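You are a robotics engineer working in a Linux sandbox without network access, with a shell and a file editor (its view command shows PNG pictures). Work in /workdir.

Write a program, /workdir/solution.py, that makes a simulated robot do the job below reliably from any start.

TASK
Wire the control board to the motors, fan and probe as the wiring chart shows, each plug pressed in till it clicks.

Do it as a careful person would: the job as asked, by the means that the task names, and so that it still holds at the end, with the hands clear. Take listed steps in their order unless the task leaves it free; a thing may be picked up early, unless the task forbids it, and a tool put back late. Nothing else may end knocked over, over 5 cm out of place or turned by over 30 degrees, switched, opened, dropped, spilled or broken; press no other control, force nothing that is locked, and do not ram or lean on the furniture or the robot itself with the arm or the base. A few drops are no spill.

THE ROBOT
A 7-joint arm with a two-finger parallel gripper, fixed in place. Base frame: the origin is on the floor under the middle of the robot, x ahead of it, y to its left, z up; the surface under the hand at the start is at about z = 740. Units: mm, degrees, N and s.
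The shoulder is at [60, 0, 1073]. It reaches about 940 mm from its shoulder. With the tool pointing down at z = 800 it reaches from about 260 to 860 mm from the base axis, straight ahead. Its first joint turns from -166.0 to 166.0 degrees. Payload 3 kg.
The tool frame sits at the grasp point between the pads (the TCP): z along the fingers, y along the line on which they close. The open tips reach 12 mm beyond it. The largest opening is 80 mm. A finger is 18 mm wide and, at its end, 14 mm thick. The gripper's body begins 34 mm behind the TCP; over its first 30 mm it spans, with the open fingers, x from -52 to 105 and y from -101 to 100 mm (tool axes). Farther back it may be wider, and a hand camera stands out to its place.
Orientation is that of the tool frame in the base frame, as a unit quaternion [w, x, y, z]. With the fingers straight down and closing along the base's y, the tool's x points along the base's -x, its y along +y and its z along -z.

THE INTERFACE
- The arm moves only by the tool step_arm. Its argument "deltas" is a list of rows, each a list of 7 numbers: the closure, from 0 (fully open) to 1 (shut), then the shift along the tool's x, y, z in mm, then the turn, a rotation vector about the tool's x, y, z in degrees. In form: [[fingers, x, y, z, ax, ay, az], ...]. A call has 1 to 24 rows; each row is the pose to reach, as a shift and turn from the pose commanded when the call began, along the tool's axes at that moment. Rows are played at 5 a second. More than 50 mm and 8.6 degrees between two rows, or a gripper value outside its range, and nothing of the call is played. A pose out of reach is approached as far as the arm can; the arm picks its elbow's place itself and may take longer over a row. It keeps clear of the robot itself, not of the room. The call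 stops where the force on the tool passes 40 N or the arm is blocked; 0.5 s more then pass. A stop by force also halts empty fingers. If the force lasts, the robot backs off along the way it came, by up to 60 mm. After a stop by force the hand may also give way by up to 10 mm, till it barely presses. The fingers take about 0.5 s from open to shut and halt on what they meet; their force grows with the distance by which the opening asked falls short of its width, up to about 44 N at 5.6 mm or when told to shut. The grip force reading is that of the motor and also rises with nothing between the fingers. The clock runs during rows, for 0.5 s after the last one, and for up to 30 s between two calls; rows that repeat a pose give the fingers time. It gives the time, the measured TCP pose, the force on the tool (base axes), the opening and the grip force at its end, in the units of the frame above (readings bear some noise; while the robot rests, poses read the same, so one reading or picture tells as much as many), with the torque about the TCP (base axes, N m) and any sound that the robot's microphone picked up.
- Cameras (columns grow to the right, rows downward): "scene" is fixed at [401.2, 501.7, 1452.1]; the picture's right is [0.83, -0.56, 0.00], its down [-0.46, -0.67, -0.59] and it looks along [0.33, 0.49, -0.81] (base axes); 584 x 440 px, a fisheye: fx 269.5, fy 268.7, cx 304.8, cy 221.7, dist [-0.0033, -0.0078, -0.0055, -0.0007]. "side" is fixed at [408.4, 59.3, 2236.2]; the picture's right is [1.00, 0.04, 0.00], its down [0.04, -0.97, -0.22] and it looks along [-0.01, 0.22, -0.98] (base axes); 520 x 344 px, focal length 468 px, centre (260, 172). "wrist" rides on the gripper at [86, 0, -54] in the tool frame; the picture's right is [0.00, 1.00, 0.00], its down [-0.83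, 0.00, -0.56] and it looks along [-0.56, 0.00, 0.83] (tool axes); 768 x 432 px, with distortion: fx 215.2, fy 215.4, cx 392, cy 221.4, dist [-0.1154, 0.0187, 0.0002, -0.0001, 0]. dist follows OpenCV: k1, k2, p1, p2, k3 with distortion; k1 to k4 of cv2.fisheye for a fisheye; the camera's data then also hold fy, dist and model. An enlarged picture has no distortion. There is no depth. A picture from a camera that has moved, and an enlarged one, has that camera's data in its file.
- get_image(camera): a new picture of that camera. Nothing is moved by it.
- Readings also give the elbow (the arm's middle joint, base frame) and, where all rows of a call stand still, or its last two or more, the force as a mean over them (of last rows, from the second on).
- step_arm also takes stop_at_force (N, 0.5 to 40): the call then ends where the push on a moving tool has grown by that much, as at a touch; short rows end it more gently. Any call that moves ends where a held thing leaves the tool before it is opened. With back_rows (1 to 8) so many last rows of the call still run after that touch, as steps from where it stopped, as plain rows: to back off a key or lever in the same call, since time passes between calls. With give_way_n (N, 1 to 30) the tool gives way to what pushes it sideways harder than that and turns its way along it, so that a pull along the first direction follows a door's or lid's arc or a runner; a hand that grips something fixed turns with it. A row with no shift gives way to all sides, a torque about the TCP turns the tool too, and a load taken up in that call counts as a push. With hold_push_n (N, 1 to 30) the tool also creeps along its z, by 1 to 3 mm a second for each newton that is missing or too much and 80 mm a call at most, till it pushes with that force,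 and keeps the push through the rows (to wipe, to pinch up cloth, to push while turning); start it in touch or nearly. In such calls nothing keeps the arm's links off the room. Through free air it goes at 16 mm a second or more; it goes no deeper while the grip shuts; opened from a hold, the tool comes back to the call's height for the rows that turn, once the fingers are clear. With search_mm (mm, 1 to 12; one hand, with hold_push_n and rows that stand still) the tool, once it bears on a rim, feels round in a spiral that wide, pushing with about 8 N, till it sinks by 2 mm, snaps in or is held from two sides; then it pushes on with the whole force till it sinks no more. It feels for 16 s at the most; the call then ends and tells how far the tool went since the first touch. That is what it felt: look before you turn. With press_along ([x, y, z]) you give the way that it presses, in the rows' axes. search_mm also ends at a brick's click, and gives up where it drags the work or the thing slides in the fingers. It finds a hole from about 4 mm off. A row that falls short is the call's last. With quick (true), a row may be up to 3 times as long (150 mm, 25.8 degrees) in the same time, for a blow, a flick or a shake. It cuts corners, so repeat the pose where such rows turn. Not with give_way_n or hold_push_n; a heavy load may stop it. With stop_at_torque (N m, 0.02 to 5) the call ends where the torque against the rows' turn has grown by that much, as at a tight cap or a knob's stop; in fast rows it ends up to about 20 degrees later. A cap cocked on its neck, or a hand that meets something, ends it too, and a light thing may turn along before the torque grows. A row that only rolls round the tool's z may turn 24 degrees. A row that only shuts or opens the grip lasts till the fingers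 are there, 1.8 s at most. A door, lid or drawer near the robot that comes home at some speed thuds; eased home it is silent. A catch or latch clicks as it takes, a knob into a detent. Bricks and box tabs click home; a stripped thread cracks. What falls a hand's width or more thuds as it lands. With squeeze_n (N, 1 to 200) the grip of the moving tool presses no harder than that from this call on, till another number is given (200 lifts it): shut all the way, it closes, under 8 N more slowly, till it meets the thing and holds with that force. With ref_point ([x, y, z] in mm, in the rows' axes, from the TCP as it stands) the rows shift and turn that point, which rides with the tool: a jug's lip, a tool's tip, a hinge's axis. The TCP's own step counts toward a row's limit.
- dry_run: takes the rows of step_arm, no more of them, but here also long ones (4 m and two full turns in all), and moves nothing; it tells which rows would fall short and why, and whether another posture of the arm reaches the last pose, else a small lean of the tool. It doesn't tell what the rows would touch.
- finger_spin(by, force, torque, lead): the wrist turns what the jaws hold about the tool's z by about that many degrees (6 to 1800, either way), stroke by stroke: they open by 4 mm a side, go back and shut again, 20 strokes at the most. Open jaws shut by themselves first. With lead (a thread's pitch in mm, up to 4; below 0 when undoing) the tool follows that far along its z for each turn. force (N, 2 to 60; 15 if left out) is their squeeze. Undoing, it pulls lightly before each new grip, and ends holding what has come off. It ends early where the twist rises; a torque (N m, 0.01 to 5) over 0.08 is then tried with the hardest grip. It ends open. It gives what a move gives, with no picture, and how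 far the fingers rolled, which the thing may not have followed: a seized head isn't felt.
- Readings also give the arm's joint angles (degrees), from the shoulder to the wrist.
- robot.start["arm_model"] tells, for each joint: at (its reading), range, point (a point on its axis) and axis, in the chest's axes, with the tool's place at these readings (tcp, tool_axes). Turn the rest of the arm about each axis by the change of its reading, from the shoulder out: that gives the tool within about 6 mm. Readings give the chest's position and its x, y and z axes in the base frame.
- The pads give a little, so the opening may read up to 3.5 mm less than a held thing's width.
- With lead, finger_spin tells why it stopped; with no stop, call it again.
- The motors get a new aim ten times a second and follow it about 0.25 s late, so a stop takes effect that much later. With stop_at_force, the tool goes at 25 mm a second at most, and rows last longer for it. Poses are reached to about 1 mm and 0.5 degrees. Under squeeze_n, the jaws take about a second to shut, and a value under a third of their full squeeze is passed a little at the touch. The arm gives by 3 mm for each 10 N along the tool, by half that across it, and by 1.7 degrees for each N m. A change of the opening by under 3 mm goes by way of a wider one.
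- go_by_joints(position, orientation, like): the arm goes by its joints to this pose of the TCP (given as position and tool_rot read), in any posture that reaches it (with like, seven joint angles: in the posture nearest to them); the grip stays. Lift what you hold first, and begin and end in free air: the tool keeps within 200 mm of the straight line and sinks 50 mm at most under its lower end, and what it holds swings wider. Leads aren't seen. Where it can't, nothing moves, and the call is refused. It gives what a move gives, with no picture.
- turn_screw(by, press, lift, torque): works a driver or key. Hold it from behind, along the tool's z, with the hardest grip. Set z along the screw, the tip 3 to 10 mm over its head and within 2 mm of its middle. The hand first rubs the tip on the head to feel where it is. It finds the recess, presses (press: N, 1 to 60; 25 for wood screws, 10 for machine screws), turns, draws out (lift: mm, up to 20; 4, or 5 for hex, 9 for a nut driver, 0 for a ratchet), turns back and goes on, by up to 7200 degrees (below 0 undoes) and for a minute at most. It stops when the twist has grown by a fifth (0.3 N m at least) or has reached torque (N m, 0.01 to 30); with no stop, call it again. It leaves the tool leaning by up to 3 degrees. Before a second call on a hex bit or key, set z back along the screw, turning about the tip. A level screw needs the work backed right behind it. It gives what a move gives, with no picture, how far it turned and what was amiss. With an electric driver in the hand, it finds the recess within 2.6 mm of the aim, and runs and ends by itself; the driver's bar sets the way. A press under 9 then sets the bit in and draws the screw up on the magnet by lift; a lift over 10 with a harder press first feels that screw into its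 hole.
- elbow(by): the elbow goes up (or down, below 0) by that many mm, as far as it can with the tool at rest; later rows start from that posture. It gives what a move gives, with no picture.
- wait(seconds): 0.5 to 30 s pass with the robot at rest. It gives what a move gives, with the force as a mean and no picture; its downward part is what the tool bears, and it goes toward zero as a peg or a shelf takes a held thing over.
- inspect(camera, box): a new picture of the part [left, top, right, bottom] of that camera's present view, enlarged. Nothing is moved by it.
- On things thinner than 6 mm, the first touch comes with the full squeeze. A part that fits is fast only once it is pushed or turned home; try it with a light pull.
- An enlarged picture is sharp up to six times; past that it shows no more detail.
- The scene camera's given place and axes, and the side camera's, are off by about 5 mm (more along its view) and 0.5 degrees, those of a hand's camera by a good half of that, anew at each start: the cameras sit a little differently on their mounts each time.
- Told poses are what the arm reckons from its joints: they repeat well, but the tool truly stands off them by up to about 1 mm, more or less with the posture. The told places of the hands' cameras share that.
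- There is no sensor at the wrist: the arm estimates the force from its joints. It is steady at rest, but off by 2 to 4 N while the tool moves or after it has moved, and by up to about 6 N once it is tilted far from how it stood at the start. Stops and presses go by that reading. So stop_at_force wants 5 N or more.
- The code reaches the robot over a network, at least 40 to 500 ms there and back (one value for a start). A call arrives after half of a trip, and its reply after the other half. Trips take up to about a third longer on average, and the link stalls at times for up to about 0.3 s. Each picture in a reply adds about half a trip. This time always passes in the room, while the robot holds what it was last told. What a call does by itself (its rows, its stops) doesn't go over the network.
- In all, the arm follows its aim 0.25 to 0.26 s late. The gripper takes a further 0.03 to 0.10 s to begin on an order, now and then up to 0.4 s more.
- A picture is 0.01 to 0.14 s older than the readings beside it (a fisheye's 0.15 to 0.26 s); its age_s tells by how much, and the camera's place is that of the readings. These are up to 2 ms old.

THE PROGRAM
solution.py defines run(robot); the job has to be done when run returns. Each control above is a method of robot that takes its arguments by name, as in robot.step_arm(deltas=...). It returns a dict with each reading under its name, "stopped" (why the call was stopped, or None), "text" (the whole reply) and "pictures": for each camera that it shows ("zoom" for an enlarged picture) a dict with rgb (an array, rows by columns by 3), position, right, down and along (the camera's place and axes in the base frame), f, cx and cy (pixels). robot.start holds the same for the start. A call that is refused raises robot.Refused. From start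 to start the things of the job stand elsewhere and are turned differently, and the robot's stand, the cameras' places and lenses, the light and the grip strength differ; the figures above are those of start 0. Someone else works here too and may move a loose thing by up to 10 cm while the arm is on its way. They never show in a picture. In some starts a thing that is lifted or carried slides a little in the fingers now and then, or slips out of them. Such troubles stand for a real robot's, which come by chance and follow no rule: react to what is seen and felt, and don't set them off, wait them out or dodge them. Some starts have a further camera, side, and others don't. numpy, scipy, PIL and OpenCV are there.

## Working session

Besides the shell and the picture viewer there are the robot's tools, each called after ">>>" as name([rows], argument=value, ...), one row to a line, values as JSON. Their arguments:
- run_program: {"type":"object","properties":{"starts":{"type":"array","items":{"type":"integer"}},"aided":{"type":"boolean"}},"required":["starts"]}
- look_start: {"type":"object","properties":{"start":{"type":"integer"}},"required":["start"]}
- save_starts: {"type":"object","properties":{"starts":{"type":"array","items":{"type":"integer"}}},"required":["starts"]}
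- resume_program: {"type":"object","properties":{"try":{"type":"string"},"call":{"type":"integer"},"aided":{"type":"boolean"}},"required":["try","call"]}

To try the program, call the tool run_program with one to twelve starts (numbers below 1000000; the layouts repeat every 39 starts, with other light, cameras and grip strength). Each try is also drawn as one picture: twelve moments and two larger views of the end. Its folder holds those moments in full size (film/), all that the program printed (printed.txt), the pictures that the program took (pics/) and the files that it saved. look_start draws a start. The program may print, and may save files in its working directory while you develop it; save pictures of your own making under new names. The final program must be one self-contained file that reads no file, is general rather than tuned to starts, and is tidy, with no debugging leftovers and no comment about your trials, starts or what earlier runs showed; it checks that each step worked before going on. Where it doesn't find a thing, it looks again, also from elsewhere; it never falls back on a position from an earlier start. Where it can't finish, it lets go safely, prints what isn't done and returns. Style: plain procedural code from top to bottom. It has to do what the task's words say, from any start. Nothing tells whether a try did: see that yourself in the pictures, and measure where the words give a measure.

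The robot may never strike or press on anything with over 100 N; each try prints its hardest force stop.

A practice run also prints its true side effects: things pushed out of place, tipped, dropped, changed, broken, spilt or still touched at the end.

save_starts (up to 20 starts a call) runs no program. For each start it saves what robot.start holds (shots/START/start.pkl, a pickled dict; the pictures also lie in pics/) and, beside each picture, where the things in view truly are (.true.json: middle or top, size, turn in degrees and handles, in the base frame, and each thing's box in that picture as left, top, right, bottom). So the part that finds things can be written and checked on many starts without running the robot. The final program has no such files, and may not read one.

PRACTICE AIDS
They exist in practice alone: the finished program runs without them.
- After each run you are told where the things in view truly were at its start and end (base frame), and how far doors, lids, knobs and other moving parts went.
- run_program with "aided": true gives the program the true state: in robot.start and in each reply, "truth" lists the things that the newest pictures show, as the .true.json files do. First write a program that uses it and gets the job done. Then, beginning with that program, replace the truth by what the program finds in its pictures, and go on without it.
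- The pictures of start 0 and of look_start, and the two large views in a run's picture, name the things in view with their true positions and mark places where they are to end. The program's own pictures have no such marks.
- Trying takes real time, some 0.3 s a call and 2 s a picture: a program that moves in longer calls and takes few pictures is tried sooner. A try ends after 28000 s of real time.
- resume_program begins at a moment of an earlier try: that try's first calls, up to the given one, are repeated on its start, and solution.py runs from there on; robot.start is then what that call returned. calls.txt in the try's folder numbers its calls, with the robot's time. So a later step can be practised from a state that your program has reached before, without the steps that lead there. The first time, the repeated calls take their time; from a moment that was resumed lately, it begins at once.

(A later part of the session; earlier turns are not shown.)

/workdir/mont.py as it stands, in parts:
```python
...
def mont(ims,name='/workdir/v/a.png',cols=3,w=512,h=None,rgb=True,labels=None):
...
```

```bash
cd /workdir && cat src/a_base.py
```

```text
"""Wire the control board to the motors, the fan and the probe as the wiring chart shows."""
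import cv2
import numpy as np
from scipy import ndimage
from scipy.optimize import least_squares, linear_sum_assignment
from scipy.spatial import cKDTree
from scipy.spatial.transform import Rotation

UP = np.array([0.0, 0.0, 1.0])
TABLE_Z = 740.0

# The parts, in mm. A frame is (origin, axes); for the board and the rail, x runs to the right and y away
# from the robot, and the origin lies amid the row of socket mouths.
BOARD_MOUTH_Z, RAIL_MOUTH_Z = 28.0, 36.0
BOARD_SOCKETS = {"X": (-45, 0), "Y": (-15, 0), "Z": (15, 0), "FEED": (45, 0), "FAN": (-58, -40), "PROBE": (58, -40)}
PLUG_WIDTH = {"X": 15, "Y": 15, "Z": 15, "FEED": 15, "FAN": 11, "PROBE": 13}
RAIL_SOCKETS = ((-180, 11), (-108, 15), (-36, 15), (36, 15), (108, 15), (180, 13))

state = {}


class Trouble(Exception):
    """A step did not work out."""


# ---------------------------------------------------------------- geometry

def unit(v):
    v = np.asarray(v, float)
    return v / np.maximum(np.linalg.norm(v, axis=-1, keepdims=True), 1e-9)


def length(v):
    return np.linalg.norm(v, axis=-1)


def turned(rotvec):
    return Rotation.from_rotvec(rotvec, degrees=True).as_matrix()


def turn_of(axes):
    return Rotation.from_matrix(axes).as_rotvec(degrees=True)


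def bearing(v):
    return float(np.degrees(np.arctan2(v[1], v[0])))


def toward(angle):
    return np.array([np.cos(np.radians(angle)), np.sin(np.radians(angle)), 0.0])


def wrapped(angle):
    return (angle + 180) % 360 - 180


def out_of(frame, points):
    return frame[0] + np.asarray(points, float) @ frame[1].T


def into(frame, points):
    return (np.asarray(points, float) - frame[0]) @ frame[1]


def chained(outer, inner):
    return out_of(outer, inner[0]), outer[1] @ inner[1]


def inverse(frame):
    return -frame[0] @ frame[1], frame[1].T


def shifted(frame, by):
    return frame[0] + by, frame[1]


def between(a, b, share):
    return a[0] + (b[0] - a[0]) * share, a[1] @ turned(turn_of(a[1].T @ b[1]) * share)


def tool_axes(heading, pitch):
    """The hand camera looks toward the heading; a positive pitch swings the fingers that way too."""
    return turned(UP * heading) @ turned([0, 180 - pitch, 0])


def grid(*ranges):
    return np.stack(np.meshgrid(*ranges, indexing="ij"), -1).astype(float)


# ---------------------------------------------------------------- cameras

def camera_of(picture, mount_error=None):
    frame = np.array(picture["position"], float), np.array([picture["right"], picture["down"], picture["along"]]).T
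    if not picture.get("on_hand"):
        return frame
    error = state["mount_error"] if mount_error is None else mount_error
    return chained(frame, (error[:3], turned(error[3:6])))


def project(picture, points, camera=None):
    """Pixels of points in the base frame; what lies behind the lens falls far outside the picture."""
    seen = into(camera or camera_of(picture), points)
    flat = seen[..., :2] / np.maximum(seen[..., 2:], 1e-3)
    r = length(flat)[..., None] + 1e-9
    k = picture.get("dist")
    if picture.get("model") == "fisheye":
        t = np.arctan(r)
        flat = flat * t * (1 + k[0] * t ** 2 + k[1] * t ** 4 + k[2] * t ** 6 + k[3] * t ** 8) / r
    elif k is not None:
        r = np.minimum(r, 5)
        flat = flat * (1 + k[0] * r ** 2 + k[1] * r ** 4 + k[4] * r ** 6)
    pixels = flat * [picture["f"], picture.get("fy", picture["f"])] + [picture["cx"], picture["cy"]]
    return np.where(seen[..., 2:] > 1, np.clip(pixels, -9999, 9999), -9999)


def in_view(picture, pixels, rim=1):
    rows, columns = picture["rgb"].shape[:2]
    return ((pixels >= rim) & (pixels <= np.array([columns, rows]) - 1 - rim)).all(-1)


def sample(image, pixels):
    return ndimage.map_coordinates(image, [pixels[..., 1], pixels[..., 0]], order=1, output=np.float32)


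def unwarp(picture, points):
    pixels = project(picture, points).astype(np.float32)
    return cv2.remap(picture["rgb"], pixels[..., 0], pixels[..., 1], cv2.INTER_LINEAR)


def blurred(image, sigma):
    return cv2.GaussianBlur(np.asarray(image, np.float32), (0, 0), sigma)


def photo(robot, points=None):
    """A picture from the hand: the whole view, or enlarged around the points."""
    if points is None:
        return dict(robot.get_image(camera="wrist")["pictures"]["wrist"], on_hand=True, tool=tool_pose())
    lens = state["lens"]
    size = np.array(lens["rgb"].shape[1::-1])
    pixels = np.clip(project(lens, np.reshape(points, (-1, 3)), chained(tool_pose(), state["mount"])), 0, size)
    half = size / 2 * np.clip((np.ptp(pixels, axis=0) / size).max(), 1 / 6, 1)
    middle = np.clip((pixels.min(0) + pixels.max(0)) / 2, half, size - half)
    box = [int(v) for v in np.r_[middle - half, middle + half]]
    return dict(robot.inspect(camera="wrist", box=box)["pictures"]["zoom"], on_hand=True, tool=tool_pose())


def around(point, reach):
    return point + np.vstack([np.eye(3), -np.eye(3)]) * reach


def view_pose(target, heading, pitch, distance):
    """The tool pose that has the target well in view, beside the fingers."""
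    axes = tool_axes(heading, pitch)
    return target - axes @ (state["mount"][0] + unit([-0.45, 0, 0.89]) * distance), axes


# ---------------------------------------------------------------- the arm

def arm_poses(angles):
    """For rows of joint angles: tool places, tool axes, Jacobians and the joints' places."""
    model = state["arm"]
    axes = np.tile(np.eye(3), (len(angles), 1, 1))
    offset = np.tile(state["chest"], (len(angles), 1))
    places, ways = [], []
    for joint, (point, way) in enumerate(zip(np.array(model["point"]), unit(model["axis"]))):
        places.append(axes @ point + offset)
        ways.append(axes @ way)
        axes = axes @ turned(np.outer(angles[:, joint] - model["at"][joint], way))
        offset = places[-1] - axes @ point
    tcp = axes @ np.array(model["tcp"]) + offset
    places, ways = np.stack(places, 1), np.stack(ways, 1)
    jacobian = np.concatenate([np.cross(ways, tcp[:, None] - places) / 300, ways], 2).transpose(0, 2, 1)
    return tcp, axes @ np.array(model["tool_axes"]).T, jacobian, places


def joint_room(angles):
    limits = np.array(state["arm"]["range"])
    return np.minimum(angles - limits[:, 0], limits[:, 1] - angles).min(-1)


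def solve_arm(pose, seeds):
    """The joint angles within the limits that reach the pose, sought from each seed."""
    angles = np.array(seeds, float)
    for _ in range(25):
        tcp, axes, jacobian, _ = arm_poses(angles)
        miss = np.c_[(pose[0] - tcp) / 300, np.radians(turn_of(pose[1] @ axes.transpose(0, 2, 1)))]
        if np.abs(miss).max() < 3e-4:
            break
        square = jacobian @ jacobian.transpose(0, 2, 1) + 1e-3 * np.eye(6)
        step = np.degrees(jacobian.transpose(0, 2, 1) @ np.linalg.solve(square, miss[..., None]))[..., 0]
        angles += step * np.minimum(1, 25 / np.abs(step).max(1, keepdims=True).clip(1e-9))
    middle = np.mean(state["arm"]["range"], 1)
    angles = wrapped(angles - middle) + middle
    return angles[(np.abs(miss).max(1) < 2e-3) & (joint_room(angles) > 2)]


def postures(pose):
    """Postures with the elbow up that reach the pose, and how awkward each is."""
    azimuth = bearing(pose[0] - state["chest"])
    seeds = np.random.default_rng(0).uniform([azimuth - 90, 10, -70, 50, -160, -10, -200],
                                             [azimuth + 90, 80, 70, 150, 160, 100, 110], (120, 7))
    angles = solve_arm(pose, seeds)
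    if not len(angles):
        return angles, np.zeros(0)
    _, _, jacobian, places = arm_poses(angles)
    freedom = np.linalg.svd(jacobian, compute_uv=False)[:, -1]
    cost = (12 / joint_room(angles)) ** 2 + (0.08 / freedom) ** 2 + (angles[:, 2] / 70) ** 2
    good = (places[:, 3, 2] > TABLE_Z + 280) & (np.abs(angles[:, 2]) < 100) & (angles[:, 3] > 33)
    return angles[good], cost[good]


def plan_postures(poses, first=None):
    """The smoothest run of postures through the poses, or None where one is out of reach."""
    layers = [] if first is None else [(np.array([first], float), np.zeros(1))]
    for pose in poses:
        layers.append(postures(pose))
        if not len(layers[-1][0]):
            return None
    total, links = layers[0][1], []
    for (before, _), (after, cost) in zip(layers, layers[1:]):
        ways = total[:, None] + (((after[None] - before[:, None]) / 60) ** 2).sum(2)
        links.append(ways.argmin(0))
        total = ways.min(0) + cost
    chosen = [int(total.argmin())]
    for link in links[::-1]:
        chosen.insert(0, link[chosen[0]])
    return [layer[0][k] for layer, k in zip(layers, chosen)][-len(poses):]


def note(reply):
    state["reply"] = reply
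    return reply


def tool_pose():
    reply = state["reply"]
    return np.array(reply["position"], float), Rotation.from_quat(np.roll(reply["tool_rot"], -1)).as_matrix()


def joint_angles():
    return np.array(state["reply"]["joint angles"], float)


def swing(robot, pose, posture, stray=25.0, splits=3):
    """Go to a pose and posture by the joints, in as many parts as keep the tool near the straight line."""
    halfway = between(tool_pose(), pose, 0.5)
    seed = [(joint_angles() + posture) / 2]
    tcp, axes = arm_poses(np.array(seed))[:2]
    if splits and length(tcp[0] - halfway[0]) > stray:
        if length(turn_of(axes[0].T @ halfway[1])) > 60:
            halfway = halfway[0], axes[0]
        found = solve_arm(halfway, seed)
        if len(found):
            swing(robot, halfway, found[0], stray, splits - 1)
            swing(robot, pose, posture, stray, splits - 1)
            return
    orientation = np.roll(Rotation.from_matrix(pose[1]).as_quat(), 1)
    note(robot.go_by_joints(position=pose[0].tolist(), orientation=orientation.tolist(), like=posture.tolist()))


def go_look(robot, target, heading, pitch, distance):
    """Bring the camera to bear on the target, from a flatter angle where the arm is too short."""
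    outward = bearing(target - state["chest"])
    for way, lean in ((heading, 0), (heading, 12), (outward, 12), (outward, 25), (outward, 40)):
        pose = view_pose(target, way, pitch + lean, distance)
        plan = plan_postures([pose], joint_angles())
        if plan:
            swing(robot, pose, plan[0])
            return
    raise Trouble("no view of the place")
```

```bash
cd /workdir && cat src/b_survey.py && cat e5.py && cat lib.py && cat mont.py
```

```text
# ---------------------------------------------------------------- the board and the rail

def mouths_of(part):
    """(frame, plug width) of each socket: x along the mouth, z out of it."""
    if part == "board":
        return [((np.array([x, y, 0.0]), np.eye(3)), PLUG_WIDTH[name]) for name, (x, y) in BOARD_SOCKETS.items()]
    return [((np.array([x, 0.0, 0.0]), turned([90, 0, 0])), width) for x, width in RAIL_SOCKETS]


def board_guesses(picture):
    """Green patches of about the board's size, as (misfit, frame)."""
    cells = grid(np.arange(-300, 950, 2.5), np.arange(-950, 950, 2.5), [TABLE_Z + 18])[:, :, 0]
    red, green, blue = unwarp(picture, cells).astype(np.float32).transpose(2, 0, 1) + 1
    mask = (green > 1.35 * red) & (green > 1.1 * blue) & (blue > 0.9 * red) & (green > 25)
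    mask = cv2.morphologyEx(mask.astype(np.uint8), cv2.MORPH_CLOSE, np.ones((5, 5)))
    guesses = []
    for outline in cv2.findContours(mask, cv2.RETR_EXTERNAL, cv2.CHAIN_APPROX_SIMPLE)[0]:
        corners = cells[outline[:, 0, 1], outline[:, 0, 0], :2].astype(np.float32)
        (x, y), (long, short), angle = cv2.minAreaRect(corners)
        if long < short:
            long, short, angle = short, long, angle + 90
        if toward(angle + 90)[:2] @ [x, y] < 0:
            angle += 180
        misfit = abs(long - 150) + abs(short - 95)
        if misfit < 70:
            middle = np.array([x, y, TABLE_Z + BOARD_MOUTH_Z])
            guesses.append((misfit, (middle + toward(angle + 90) * 27, turned(UP * angle))))
    return guesses


def match_sockets(pictures, part, guess, reach, swivel):
    """Search around the guess for the part's pattern of dark mouths in pale rims: (score, frame)."""
    cells = grid(np.arange(-reach[0] - 185, reach[0] + 186), np.arange(-reach[1] - 70, reach[1] + 71), [0])[:, :, 0]
    facing = mouths_of(part)[0][0][1]
    scores = {width: 0 for width in (11, 13, 15)}
    for picture in pictures:
        red, camera = blurred(picture["rgb"][..., 0], 1.0), camera_of(picture)

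        def shade(x, y):
            return sample(red, project(picture, out_of(guess, cells + facing @ [x, y, 0]), camera))

        long_sides = np.min([shade(x, y) for x in (-3, 3) for y in (-6, 6)], 0)
        for width in scores:
            rim = np.min([long_sides, shade(-width / 2 - 0.4, 0), shade(width / 2 + 0.4, 0)], 0)
            hole = np.max([shade(x * (width / 2 - 3), y) for x in (-1, 1) for y in (-1.5, 1.5)], 0)
            scores[width] += np.clip((rim - hole) / (rim + hole + 20), 0, 0.4) / len(pictures)
    best = 0.0, guess
    shifts = grid(np.arange(-reach[0], reach[0] + 1), np.arange(-reach[1], reach[1] + 1), [0]).reshape(-1, 3)
    for angle in np.arange(-swivel, swivel + 0.1, 0.4):
        axes = turned(UP * angle)
        total = sum(sample(scores[width], (shifts + axes @ mouth[0] - cells[0, 0])[:, 1::-1])
                    for mouth, width in mouths_of(part)) / 6
        if total.max() > best[0]:
            best = float(total.max()), chained(guess, (shifts[total.argmax()], axes))
    return best


def mouth_edges(picture, part, frame, reach):
    """Where the mouths' edges show: model points, their pixels, and weights across the edge (mm per pixel)."""
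    light = blurred(picture["rgb"][..., 0], 0.8) ** 2
    camera = camera_of(picture)
    steps = np.linspace(-reach, reach, 41)
    found = [np.zeros((0, 7))]
    for mouth, width in mouths_of(part):
        half = np.array([width / 2 - 1.12, 3.88, 0])
        outward = np.repeat([[1, 0, 0], [-1, 0, 0], [0, 1, 0], [0, -1, 0]], 6, 0)
        along = outward[:, [1, 0, 2]]
        points = out_of(mouth, (outward + along * np.tile(np.linspace(-0.75, 0.75, 6), 4)[:, None]) * half)
        lines = points[:, None] + (outward @ mouth[1].T)[:, None] * steps[:, None]
        pixels = project(picture, out_of(frame, lines), camera)
        if not in_view(picture, pixels).all():
            continue
        profile = sample(light, pixels)
        peak = np.gradient(ndimage.gaussian_filter1d(profile, 2, axis=1), axis=1).argmax(1)
        clear = (profile[:, -1] > 1.6 * profile[:, 0] + 100) & (peak > 1) & (peak < 39)
        tangent = project(picture, out_of(frame, points + along @ mouth[1].T * 0.1), camera) - pixels[:, 20]
        across = unit(tangent[:, ::-1] * [1, -1]) * length(out_of(frame, mouth[0]) - camera[0]) / picture["f"]
        if clear.sum() >= 14:
            found.append(np.c_[points, pixels[np.arange(24), peak], across][clear])
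    return np.vstack(found)


def edge_misfit(picture, camera, frame, edges):
    return ((project(picture, out_of(frame, edges[:, :3]), camera) - edges[:, 3:5]) * edges[:, 5:]).sum(1)


def adjust(views):
    """Fit the seen parts' frames and the camera's seat on the hand to all (part, picture) views."""
    parts = sorted({part for part, _ in views})
    for reach in (3.0, 2.0, 1.0, 0.5):
        edges = [mouth_edges(picture, part, picture.pop("rough", state[part]), reach) for part, picture in views]

        def frames(x):
            return {part: chained(state[part], (move[:3], turned(UP * move[3])))
                    for part, move in zip(parts, x[6:].reshape(-1, 4))}

        def misfit(x):
            moved = frames(x)
            return np.concatenate([edge_misfit(picture, camera_of(picture, x), moved[part], seen)
                                   for (part, picture), seen in zip(views, edges)]
                                  + [x[:3] * 0.02, x[3:6] * 0.3, x[6:] * 0.005])

        fit = least_squares(misfit, np.r_[state["mount_error"], np.zeros(4 * len(parts))], loss="soft_l1", f_scale=0.15)
        state.update(frames(fit.x), mount_error=fit.x[:6])
    print("DBG adjust", [len(e) for e in edges], np.round(np.median(np.abs(fit.fun)), 3), np.round(fit.x[:6], 2))
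    return all(sum(len(seen) >= 40 for (name, _), seen in zip(views, edges) if name == part) >= 2 for part in parts)


def board_outline(frame):
    return out_of(frame, grid([-78, 78], [-58, 18], [0]))


def ahead():
    """The bearing from the board to the rail."""
    return bearing(state["board"][1][:, 1])


def find_board(robot):
    pictures = list(robot.start["pictures"].values())
    azimuth = bearing(tool_pose()[0])
    for sweep in (0, -40, 40, -80, 80, 0):
        guesses = sorted((guess for picture in pictures for guess in board_guesses(picture)), key=lambda g: g[0])
        for _, guess in guesses[:3]:
            go_look(robot, out_of(guess, [0, -20, 0]), bearing(guess[1][:, 1]), -8, 230)
            picture = photo(robot, out_of(guess, grid([-110, 110], [-85, 45], [0])))
            score, frame = match_sockets([picture], "board", guess, (40, 40), 16)
            print("DBG board", round(score, 2), np.round(frame[0], 1), np.round(guess[0], 1))
            if score > 0.16:
                state["board"] = frame
                return [("board", picture)]
        go_look(robot, toward(azimuth + sweep) * 520 + UP * TABLE_Z, azimuth + sweep, -15, 380)
        pictures = [photo(robot), robot.get_image(camera="scene")["pictures"]["scene"]]
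    raise Trouble("the control board was not found")


def add_view(robot, views, part, outline):
    picture = photo(robot, outline)
    score, frame = match_sockets([picture], part, state[part], (12, 12), 1.2)
    print("DBG view", part, round(score, 2), np.round(frame[0] - state[part][0], 1))
    if score > 0.04:
        views.append((part, dict(picture, rough=frame)))


def survey(robot):
    """Find the board and the rail, and calibrate the hand camera on their sockets."""
    views = find_board(robot)
    for looks in (((-65, 5), (65, 5), (130, -5)), ((-30, 12), (30, -15), (95, 10))):
        for swivel, pitch in looks:
            go_look(robot, out_of(state["board"], [0, -20, 0]), ahead() + swivel, pitch, 190)
            add_view(robot, views, "board", board_outline(state["board"]))
        if adjust(views):
            break
    else:
        raise Trouble("the board's sockets were not made out")
    guess = shifted(state["board"], toward(ahead()) * 125 + UP * (RAIL_MOUTH_Z - BOARD_MOUTH_Z))
    for pitch, distance in ((20, 220), (12, 190), (27, 250)):
        pictures = []
        for side in (100, -100):
            go_look(robot, out_of(guess, [side, 0, 0]), ahead(), pitch, distance)
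            pictures.append(photo(robot, out_of(guess, grid([side - 160, side + 160], [-40, 40], [0]))))
        score, state["rail"] = match_sockets(pictures, "rail", guess, (120, 60), 12)
        print("DBG rail", round(score, 2))
        if score > 0.06 and adjust(views + [("rail", picture) for picture in pictures]):
            break
    else:
        raise Trouble("the rail's sockets were not made out")
    state["table"] = (state["board"][0][2] - BOARD_MOUTH_Z + state["rail"][0][2] - RAIL_MOUTH_Z) / 2
    print("DBG frames", np.round(state["board"][0], 2), round(ahead(), 2), np.round(into(state["board"], state["rail"][0]), 2), round(bearing(state["rail"][1][:, 1]) - ahead(), 2))
    return pictures


def begin(robot):
    start = robot.start
    state.clear()
    state.update(reply=start, arm=start["arm_model"], chest=np.array(start["chest position"], float),
                 mount_error=np.zeros(6), closure=0.0)
    state["lens"] = start["pictures"].get("wrist") or robot.get_image(camera="wrist")["pictures"]["wrist"]
    state["mount"] = chained(inverse(tool_pose()), camera_of(state["lens"]))


def run(robot):
    import pickle,time
    t=time.time()
    begin(robot); pics=survey(robot)
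    print('cpu',time.process_time(),time.time()-t,t%10000)
    out=dict(rail=pics)
    go_look(robot,out_of(state['rail'],[0,190,110]),ahead(),25,420); out['chart']=photo(robot,out_of(state['rail'],grid([-330,330],[190],[-40,280])))
    for side in (-1,1):
        T=out_of(state['board'],[side*260,-10,-25]); go_look(robot,T,ahead(),-15,300); out[side]=photo(robot)
    pickle.dump((state,out),open('out.pkl','wb'))
import numpy as np, cv2, pickle
from scipy.spatial.transform import Rotation as Rot
def unit(v):
    v=np.asarray(v,float); return v/np.linalg.norm(v)
def cam_axes(p): return np.array([p['right'],p['down'],p['along']],float)
def project(p,X):
    X=np.asarray(X,float)
    c=(X-p['position'])@cam_axes(p).T
    z=np.maximum(c[...,2],1e-3)
    x,y=c[...,0]/z,c[...,1]/z
    m=p.get('model')
    if m=='fisheye':
        k=p['dist']; r=np.hypot(x,y)+1e-12; t=np.arctan(r)
        s=t*(1+k[0]*t**2+k[1]*t**4+k[2]*t**6+k[3]*t**8)/r; x,y=x*s,y*s
    elif m=='radial':
        k=p['dist']; r2=x*x+y*y; s=1+k[0]*r2+k[1]*r2**2+k[4]*r2**3
        x,y=x*s+2*k[2]*x*y+k[3]*(r2+2*x*x), y*s+k[2]*(r2+2*y*y)+2*k[3]*x*y
    return np.stack([p['cx']+p['f']*x,p['cy']+p.get('fy',p['f'])*y],-1)
def rays(p,uv):
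    uv=np.asarray(uv,float).reshape(-1,1,2)
    K=np.array([[p['f'],0,p['cx']],[0,p.get('fy',p['f']),p['cy']],[0,0,1]])
    m=p.get('model')
    if m=='fisheye': n=cv2.fisheye.undistortPoints(uv,K,np.array(p['dist']))
    elif m=='radial': n=cv2.undistortPointsIter(uv,K,np.array(p['dist']),None,None,(3,50,1e-9))
    else: n=cv2.undistortPoints(uv,K,None)
    n=n.reshape(-1,2)
    return np.c_[n,np.ones(len(n))]@cam_axes(p)
def on_plane(p,uv,z):
    d=rays(p,uv); return p['position']+d*((z-p['position'][2])/d[:,2])[:,None]
def pose(r):
    q=r['tool_rot']; return np.array(r['position'],float),Rot.from_quat([q[1],q[2],q[3],q[0]]).as_matrix()
def quat(R):
    q=Rot.from_matrix(R).as_quat(); return [float(q[3]),float(q[0]),float(q[1]),float(q[2])]
def ortho(p,origin,ex,ey,w,h,res):
    u,v=np.meshgrid((np.arange(int(w/res))+.5)*res-w/2,h/2-(np.arange(int(h/res))+.5)*res)
    X=np.asarray(origin)+u[...,None]*ex+v[...,None]*ey
    m=project(p,X).astype(np.float32)
    return cv2.remap(p['rgb'],m[...,0],m[...,1],cv2.INTER_LINEAR)
def tool_R(heading,pitch):
    # -x of the tool points along heading at pitch 0; pitch>0 tips the fingers toward heading
    h=np.array([np.cos(np.radians(heading)),np.sin(np.radians(heading)),0]); up=np.array([0,0,1.])
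    c,s=np.cos(np.radians(pitch)),np.sin(np.radians(pitch))
    z=-up*c+h*s; x=-h*c-up*s
    return np.array([x,np.cross(z,x),z]).T
S={}
def rows_to(P0,R0,P,R,close,step=40,turn=8):
    d=R0.T@(np.asarray(P)-P0); w=Rot.from_matrix(R0.T@R).as_rotvec(degrees=True)
    n=max(1,int(np.ceil(max(np.linalg.norm(d)/step,np.linalg.norm(w)/turn))))
    return [[close,*(d*k/n).tolist(),*(w*k/n).tolist()] for k in range(1,n+1)]
def move(robot,P,R,close=None,step=40,turn=8,**kw):
    if close is not None: S['close']=close
    while True:
        P0,R0=pose(S['r'])
        rows=rows_to(P0,R0,P,R,S['close'],step,turn)
        S['r']=r=robot.step_arm(deltas=rows[:24],**kw)
        if len(rows)<=24 or r['stopped'] or np.linalg.norm(pose(r)[0]-P0)<.5: return r
def brief(r):
    return f"t={r['clock']} P={r['position']} F={r['wrist_force']} M={r['moment']} w={r['gripper_width']} g={r['gripper_force']} q={r['joint angles']} stop={r['stopped']} "+str({k:v for k,v in r.items() if k not in ('stopped','text','clock','position','tool_rot','wrist_force','mean force','moment','gripper_width','gripper_force','joint angles','elbow',"joints allow a turn about the tool's z of",'chest position','chest axes','pictures','truth')})
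def joints(robot,P,R,**kw):
    S['r']=robot.go_by_joints(position=np.asarray(P,float).tolist(),orientation=quat(R),**kw); return S['r']
def wrist_cam(robot):
    p=robot.start['pictures'].get('wrist')
    if 'mount' not in S:
        if p is None: p=robot.get_image(camera='wrist')['pictures']['wrist']
        P0,R0=pose(robot.start)
        S['mount']=(R0.T@(p['position']-P0),cam_axes(p)@R0,{k:v for k,v in p.items() if k!='rgb'})
    t,A,p=S['mount']; P,R=pose(S['r']); A=A@R.T
    return dict(p,position=P+R@t,right=A[0],down=A[1],along=A[2])
def zoom(robot,T,size):
    p=wrist_cam(robot); c=project(p,T); s=max(64,size/np.linalg.norm(T-p['position'])*215/2)
    box=[int(np.clip(c[0]-s,0,760)),int(np.clip(c[1]-s*.5625,0,425)),int(np.clip(c[0]+s,8,768)),int(np.clip(c[1]+s*.5625,8,432))]
    z=robot.inspect(camera='wrist',box=box)['pictures']['zoom']; z['tool']=pose(S['r']); z['q']=S['r']['joint angles']; z['box']=box
    return z
def hv(h): return np.array([np.cos(np.radians(h)),np.sin(np.radians(h)),0])
import cv2,numpy as np
def mont(ims,name='/workdir/v/a.png',cols=3,w=512,h=None,rgb=True,labels=None):
    h=h or int(w*ims[0].shape[0]/ims[0].shape[1]); o=[]
    for k,i in enumerate(ims):
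        if i.ndim==2: i=np.dstack([i]*3)
        s=min(w/i.shape[1],h/i.shape[0]); j=cv2.resize(i,(int(i.shape[1]*s),int(i.shape[0]*s)),interpolation=cv2.INTER_AREA if s<1 else cv2.INTER_CUBIC)
        c=np.zeros((h,w,3),np.uint8); c[:j.shape[0],:j.shape[1]]=j[...,::-1] if rgb else j
        cv2.putText(c,str(labels[k] if labels else k),(3,15),0,.5,(0,255,255),1); o.append(c)
    while len(o)%cols: o.append(o[0]*0)
    cv2.imwrite(name,np.vstack([np.hstack(o[i:i+cols]) for i in range(0,len(o),cols)]))
```

```bash
cd /workdir && cat e4.py && cat m1.py && ls runs && ls
```

```text
UP=np.array([0,0,1.])
U=hv(-45); V=hv(45)
BO=np.array([537.9,438.1,768.2]); RO=np.array([622.9,523.3,776.2])
BS=dict(yellow=(-45,0),green=(-15,0),blue=(15,0),purple=(45,0),red=(-58,-40),orange=(58,-40))
RS=dict(red=-180,green=-108,yellow=-36,purple=36,blue=108,orange=180)
WD=dict(red=11,orange=13)
out=[]
def snap(robot,tag):
    z=robot.inspect(camera='scene',box=[200,260,500,440])['pictures']['zoom']; z['tag']=tag; out.append(z)
def wz(robot,T,size,tag):
    z=zoom(robot,T,size); z['tag']=tag; out.append(z)
def plugs(robot,c):
    r=robot.get_image(camera='side')
    t=r['truth']; t=t['things'] if isinstance(t,dict) and 'things' in t else t
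    L=[a for a in t if a['name']==c+' plug']; print([(a['centre'],a['yaw'],a.get('tilt'),a['foot_top_z']) for a in L]); return L
def pick(robot,a,c,head,p,back):
    n=hv(a['yaw']+90); C=np.array(a['centre'])-n*3.5
    R=tool_R(a['yaw']+90+head,p); s=np.sign(p)
    corner=R@np.array([9*s,0,12])
    G=C-n*back-corner; G[2]=740.8-corner[2]
    w=WD.get(c,15)
    P=pose(S['r'])[0]
    print(brief(move(robot,[*G[:2],900],R,1-(w+10)/80)))
    move(robot,G+UP*20,R); print(brief(move(robot,G,R,step=5,stop_at_force=8)),G)
    S['close']=1; S['r']=robot.step_arm(deltas=[[1,0,0,0,0,0,0]]*2); print('grip',brief(S['r']))
    P,R=pose(S['r']); C[2]=745
    hold=(R.T@(C+n*17-P)*[1,0,1],R.T@n)
    wz(robot,C,60,'grip')
    move(robot,G+UP*70,R,step=20); wz(robot,C+UP*70,60,'lift'); snap(robot,'lift')
    return hold
def insert(robot,hold,M,d,R):
    G=M-R@hold[0]
    print(brief(move(robot,[*(G-d*15)[:2],840],R,step=20,turn=6))); snap(robot,'over')
    move(robot,G-d*10,R,step=15);wz(robot,M-d*10,70,'pre')
    move(robot,G-d*2,R);print(brief(move(robot,G-d*2,R)),G)
    for k in range(12):
        S['r']=r=robot.step_arm(deltas=[[1,*(R.T@d*1.5),0,0,0]]); print(k,round((pose(r)[0]-G)@d,1),brief(r))
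        if 'click' in r['text'] or r['stopped']: print(r['text']); break
    wz(robot,M-d*10,70,'in')
def release(robot,c,back):
    S['close']=1-(WD.get(c,15)+2.5)/80
    S['r']=robot.step_arm(deltas=[[S['close'],0,0,0,0,0,0]]*2); print('open',brief(S['r']))
    P,R=pose(S['r']); print(brief(move(robot,P+back*30,R,step=10))); move(robot,P+back*30+UP*110,R)
def run(robot):
    S['r']=robot.start; S['close']=0.0
    try:
      for c in ['green','yellow','blue']:
        L=sorted(plugs(robot,c),key=lambda a:np.linalg.norm(a['centre']-BO))
        hold=pick(robot,L[0],c,180,-50,3)
        insert(robot,hold,BO+U*BS[c][0]+V*BS[c][1],-UP,tool_R(45,40)); release(robot,c,unit(UP-V))
        move(robot,[350,250,950],tool_R(45,0)); snap(robot,'done')
        L=sorted(plugs(robot,c),key=lambda a:np.linalg.norm(a['centre']-BO))
        hold=pick(robot,L[1],c,0,0,1)
        insert(robot,hold,RO+U*RS[c],V,tool_R(45,0)); release(robot,c,UP)
        move(robot,[350,250,950],tool_R(45,0)); snap(robot,'done'); plugs(robot,c)
    finally: pickle.dump(out,open('out.pkl','wb'))
from lib import *; from mont import *
from scipy.optimize import least_squares
from scipy import ndimage as ndi
np.set_printoptions(precision=2,suppress=True,linewidth=160)
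o=pickle.load(open('runs/005_start0/out.pkl','rb'))
def mp(k,x,y):
    h,w=o[k]['rgb'].shape[:2]; s=min(400/w,227/h); return k,((x-400*(k%4))/s,(y-227*(k//4))/s)
def tri(*obs):
    A=np.zeros((3,3));b=np.zeros(3)
    for k,uv in obs:
        d=unit(rays(o[k],uv)[0]); M=np.eye(3)-np.outer(d,d); A+=M; b+=M@o[k]['position']
    return np.linalg.solve(A,b)
B=np.array([tri(mp(3,1495,178),mp(4,286,403),mp(6,1124,320)),tri(mp(3,1430,178),mp(4,228,403),mp(6,1072,366)),tri(mp(3,1366,178),mp(4,170,402),mp(6,1028,405)),tri(mp(3,1301,178),mp(4,112,402),mp(5,478,320)),tri(mp(3,1529,90),mp(4,332,346),mp(5,685,416)),tri(mp(3,1267,90),mp(4,66,344),mp(6,912,414))])
Rl=np.array([tri(mp(12,383,781),mp(14,1182,784),mp(22,1098,1212)),tri(mp(12,238,780),mp(14,1034,784),mp(16,246,1009)),tri(mp(12,92,780),mp(14,883,784),mp(16,86,1009)),tri(mp(15,1521,784),mp(17,713,1006),mp(13,716,780)),tri(mp(15,1369,784),mp(17,562,1006),mp(13,553,780)),tri(mp(15,1217,784),mp(17,410,1006),mp(27,1300,1428))])
if __name__=='__main__':
  for X in (B,Rl):
    ex=unit((X[3]-X[0])*[1,1,0]); F=np.array([ex,np.cross([0,0,1],ex),[0,0,1]]); c=X[:4].mean(0) if X is B else X.mean(0)
    print(c,np.degrees(np.arctan2(ex[1],ex[0])));print((X-c)@F.T)
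def frame(a): return Rot.from_euler('z',a,degrees=True).as_matrix()
def cor(p,e):
    A=cam_axes(p); A2=Rot.from_rotvec(e[3:6],degrees=True).as_matrix().T@A
    return dict(p,position=p['position']+e[:3]@A,right=A2[0],down=A2[1],along=A2[2])
def sock(x,i):
    c=x[6+3*i:9+3*i]; F=frame(x[42+(i>=6)]); w,h=x[44+2*i:46+2*i]
    u=F[:,0]; v=F[:,1] if i<6 else F[:,2]
    t=np.linspace(-.75,.75,8)[:,None]
    P=np.vstack([c+u*w/2+v*t*h/2,c-u*w/2+v*t*h/2,c+v*h/2+u*t*w/2,c-v*h/2+u*t*w/2])
    N=np.repeat([u,-u,v,-v],8,0); T=np.repeat([v,v,u,u],8,0)
    return P,N,T
W=[12,12,12,12,8,10,8,12,12,12,12,10]
x=np.r_[np.zeros(6),B.ravel(),Rl.ravel(),-44.3,-44.5,np.array([[w+.5,7.8] for w in W]).ravel()]
if __name__=='__main__':
  for rng in (2,1.2,.6,.35,.3):
    obs=[]
    for k,p in enumerate(o):
        if p['tag']=='hand': continue
        g=cv2.GaussianBlur(p['rgb'][...,0].astype(np.float32),(0,0),.7); pc=cor(p,x)
        for i in (range(6) if p['tag'][0]=='b' else range(6,12)):
            P,N,T=sock(x,i); s=np.linspace(-rng,rng,41)
            uv=project(pc,P[:,None]+N[:,None]*s[:,None])
            if uv.min()<2 or uv[...,0].max()>g.shape[1]-3 or uv[...,1].max()>g.shape[0]-3: continue
            pr=ndi.map_coordinates(g,[uv[...,1],uv[...,0]],order=3)**2.2
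            d=np.gradient(pr,axis=1); j=d.argmax(1); m=uv[np.arange(32),j]
            t=project(pc,P+T*.1)-project(pc,P); n=t[:,::-1]*[1,-1]/np.linalg.norm(t,axis=1)[:,None]
            obs.append((k,i,m,n))
    def res(x):
        cs={k:cor(o[k],x) for k in set(a[0] for a in obs)}; ss=[sock(x,i)[0] for i in range(12)]
        return np.concatenate([((project(cs[k],ss[i])-m)*n).sum(1)*np.linalg.norm(ss[i][0]-o[k]['position'])/o[k]['f'] for k,i,m,n in obs])
    r=least_squares(res,x,loss='soft_l1',f_scale=.1); x=r.x; print(rng,np.median(abs(r.fun)),x[:6])
  for X,a in ((x[6:24].reshape(6,3),x[42]),(x[24:42].reshape(6,3),x[43])):
    c=X[:4].mean(0) if a==x[42] else X.mean(0); print(c,a); print((X-c)@frame(a))
  print(x[44:].reshape(-1,2).T)
  f=r.fun.reshape(-1,4,8).mean(2)
  for k in range(3,len(o)): print(k,np.array([[a[:2].mean(),a[2:].mean()] for a,b in zip(f,obs) if b[0]==k]).T.ravel())
  np.save('m1.npy',x)
003_start0
004_start38
005_start0
006_start0
007_start13
007_start2
007_start20
007_start29
007_start5
007_start9
e1.py
e2.py
e3.py
e4.py
e5.py
kin.py
lay.pkl
lay.py
lib.py
m1.npy
m1.py
mont.py
pics
runs
shots
solution.py
src
start0
v
```

```bash
cd /workdir && cat > t1.py <<'E'
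import pickle
from mont import *
ims=[];lab=[]
for s in (2,5,9,13,20,29):
    st,o=pickle.load(open(f'runs/007_start{s}/out.pkl','rb'))
    ims+=[o[-1]['rgb'],o[1]['rgb'],o['chart']['rgb']]; lab+=[s]*3
mont(ims[:9],cols=3,w=640,labels=lab); mont(ims[9:],name='v/b.png',cols=3,w=640,labels=lab[9:])
E
python t1.py; cat runs/007_start2/printed.txt; ls runs/006_start0 runs/006_start0/film
```

```text
DBG board 0.32 [393.6 444.1 768. ] [397.8 444.1 768. ]
DBG view board 0.36 [ 5.7 -1.4  0. ]
DBG view board 0.4 [-2.8 -4.2  0. ]
DBG view board 0.2 [ 0.  -8.5  0. ]
DBG adjust [144, 134, 138, 131] 0.128 [-0.8   0.64 -4.9   0.33 -1.28  1.48]
DBG rail 0.13
DBG adjust [144, 119, 138, 132, 93, 83] 0.128 [-2.14  0.82 -5.09  0.31 -0.7  -0.01]
DBG frames [395.56 439.14 770.83] 44.89 [  0.14 119.73   7.39] 0.08
cpu 3.34783921 22.940779209136963 5636.5911774635315
runs/006_start0:
calls.txt
film
film.png
out.pkl
pics
printed.txt
solution.py

runs/006_start0/film:
00_0s.png
01_19s.png
02_35s.png
03_58s.png
04_75s.png
05_93s.png
06_111s.png
07_131s.png
08_160s.png
09_204s.png
10_240s.png
11_278s.png
```

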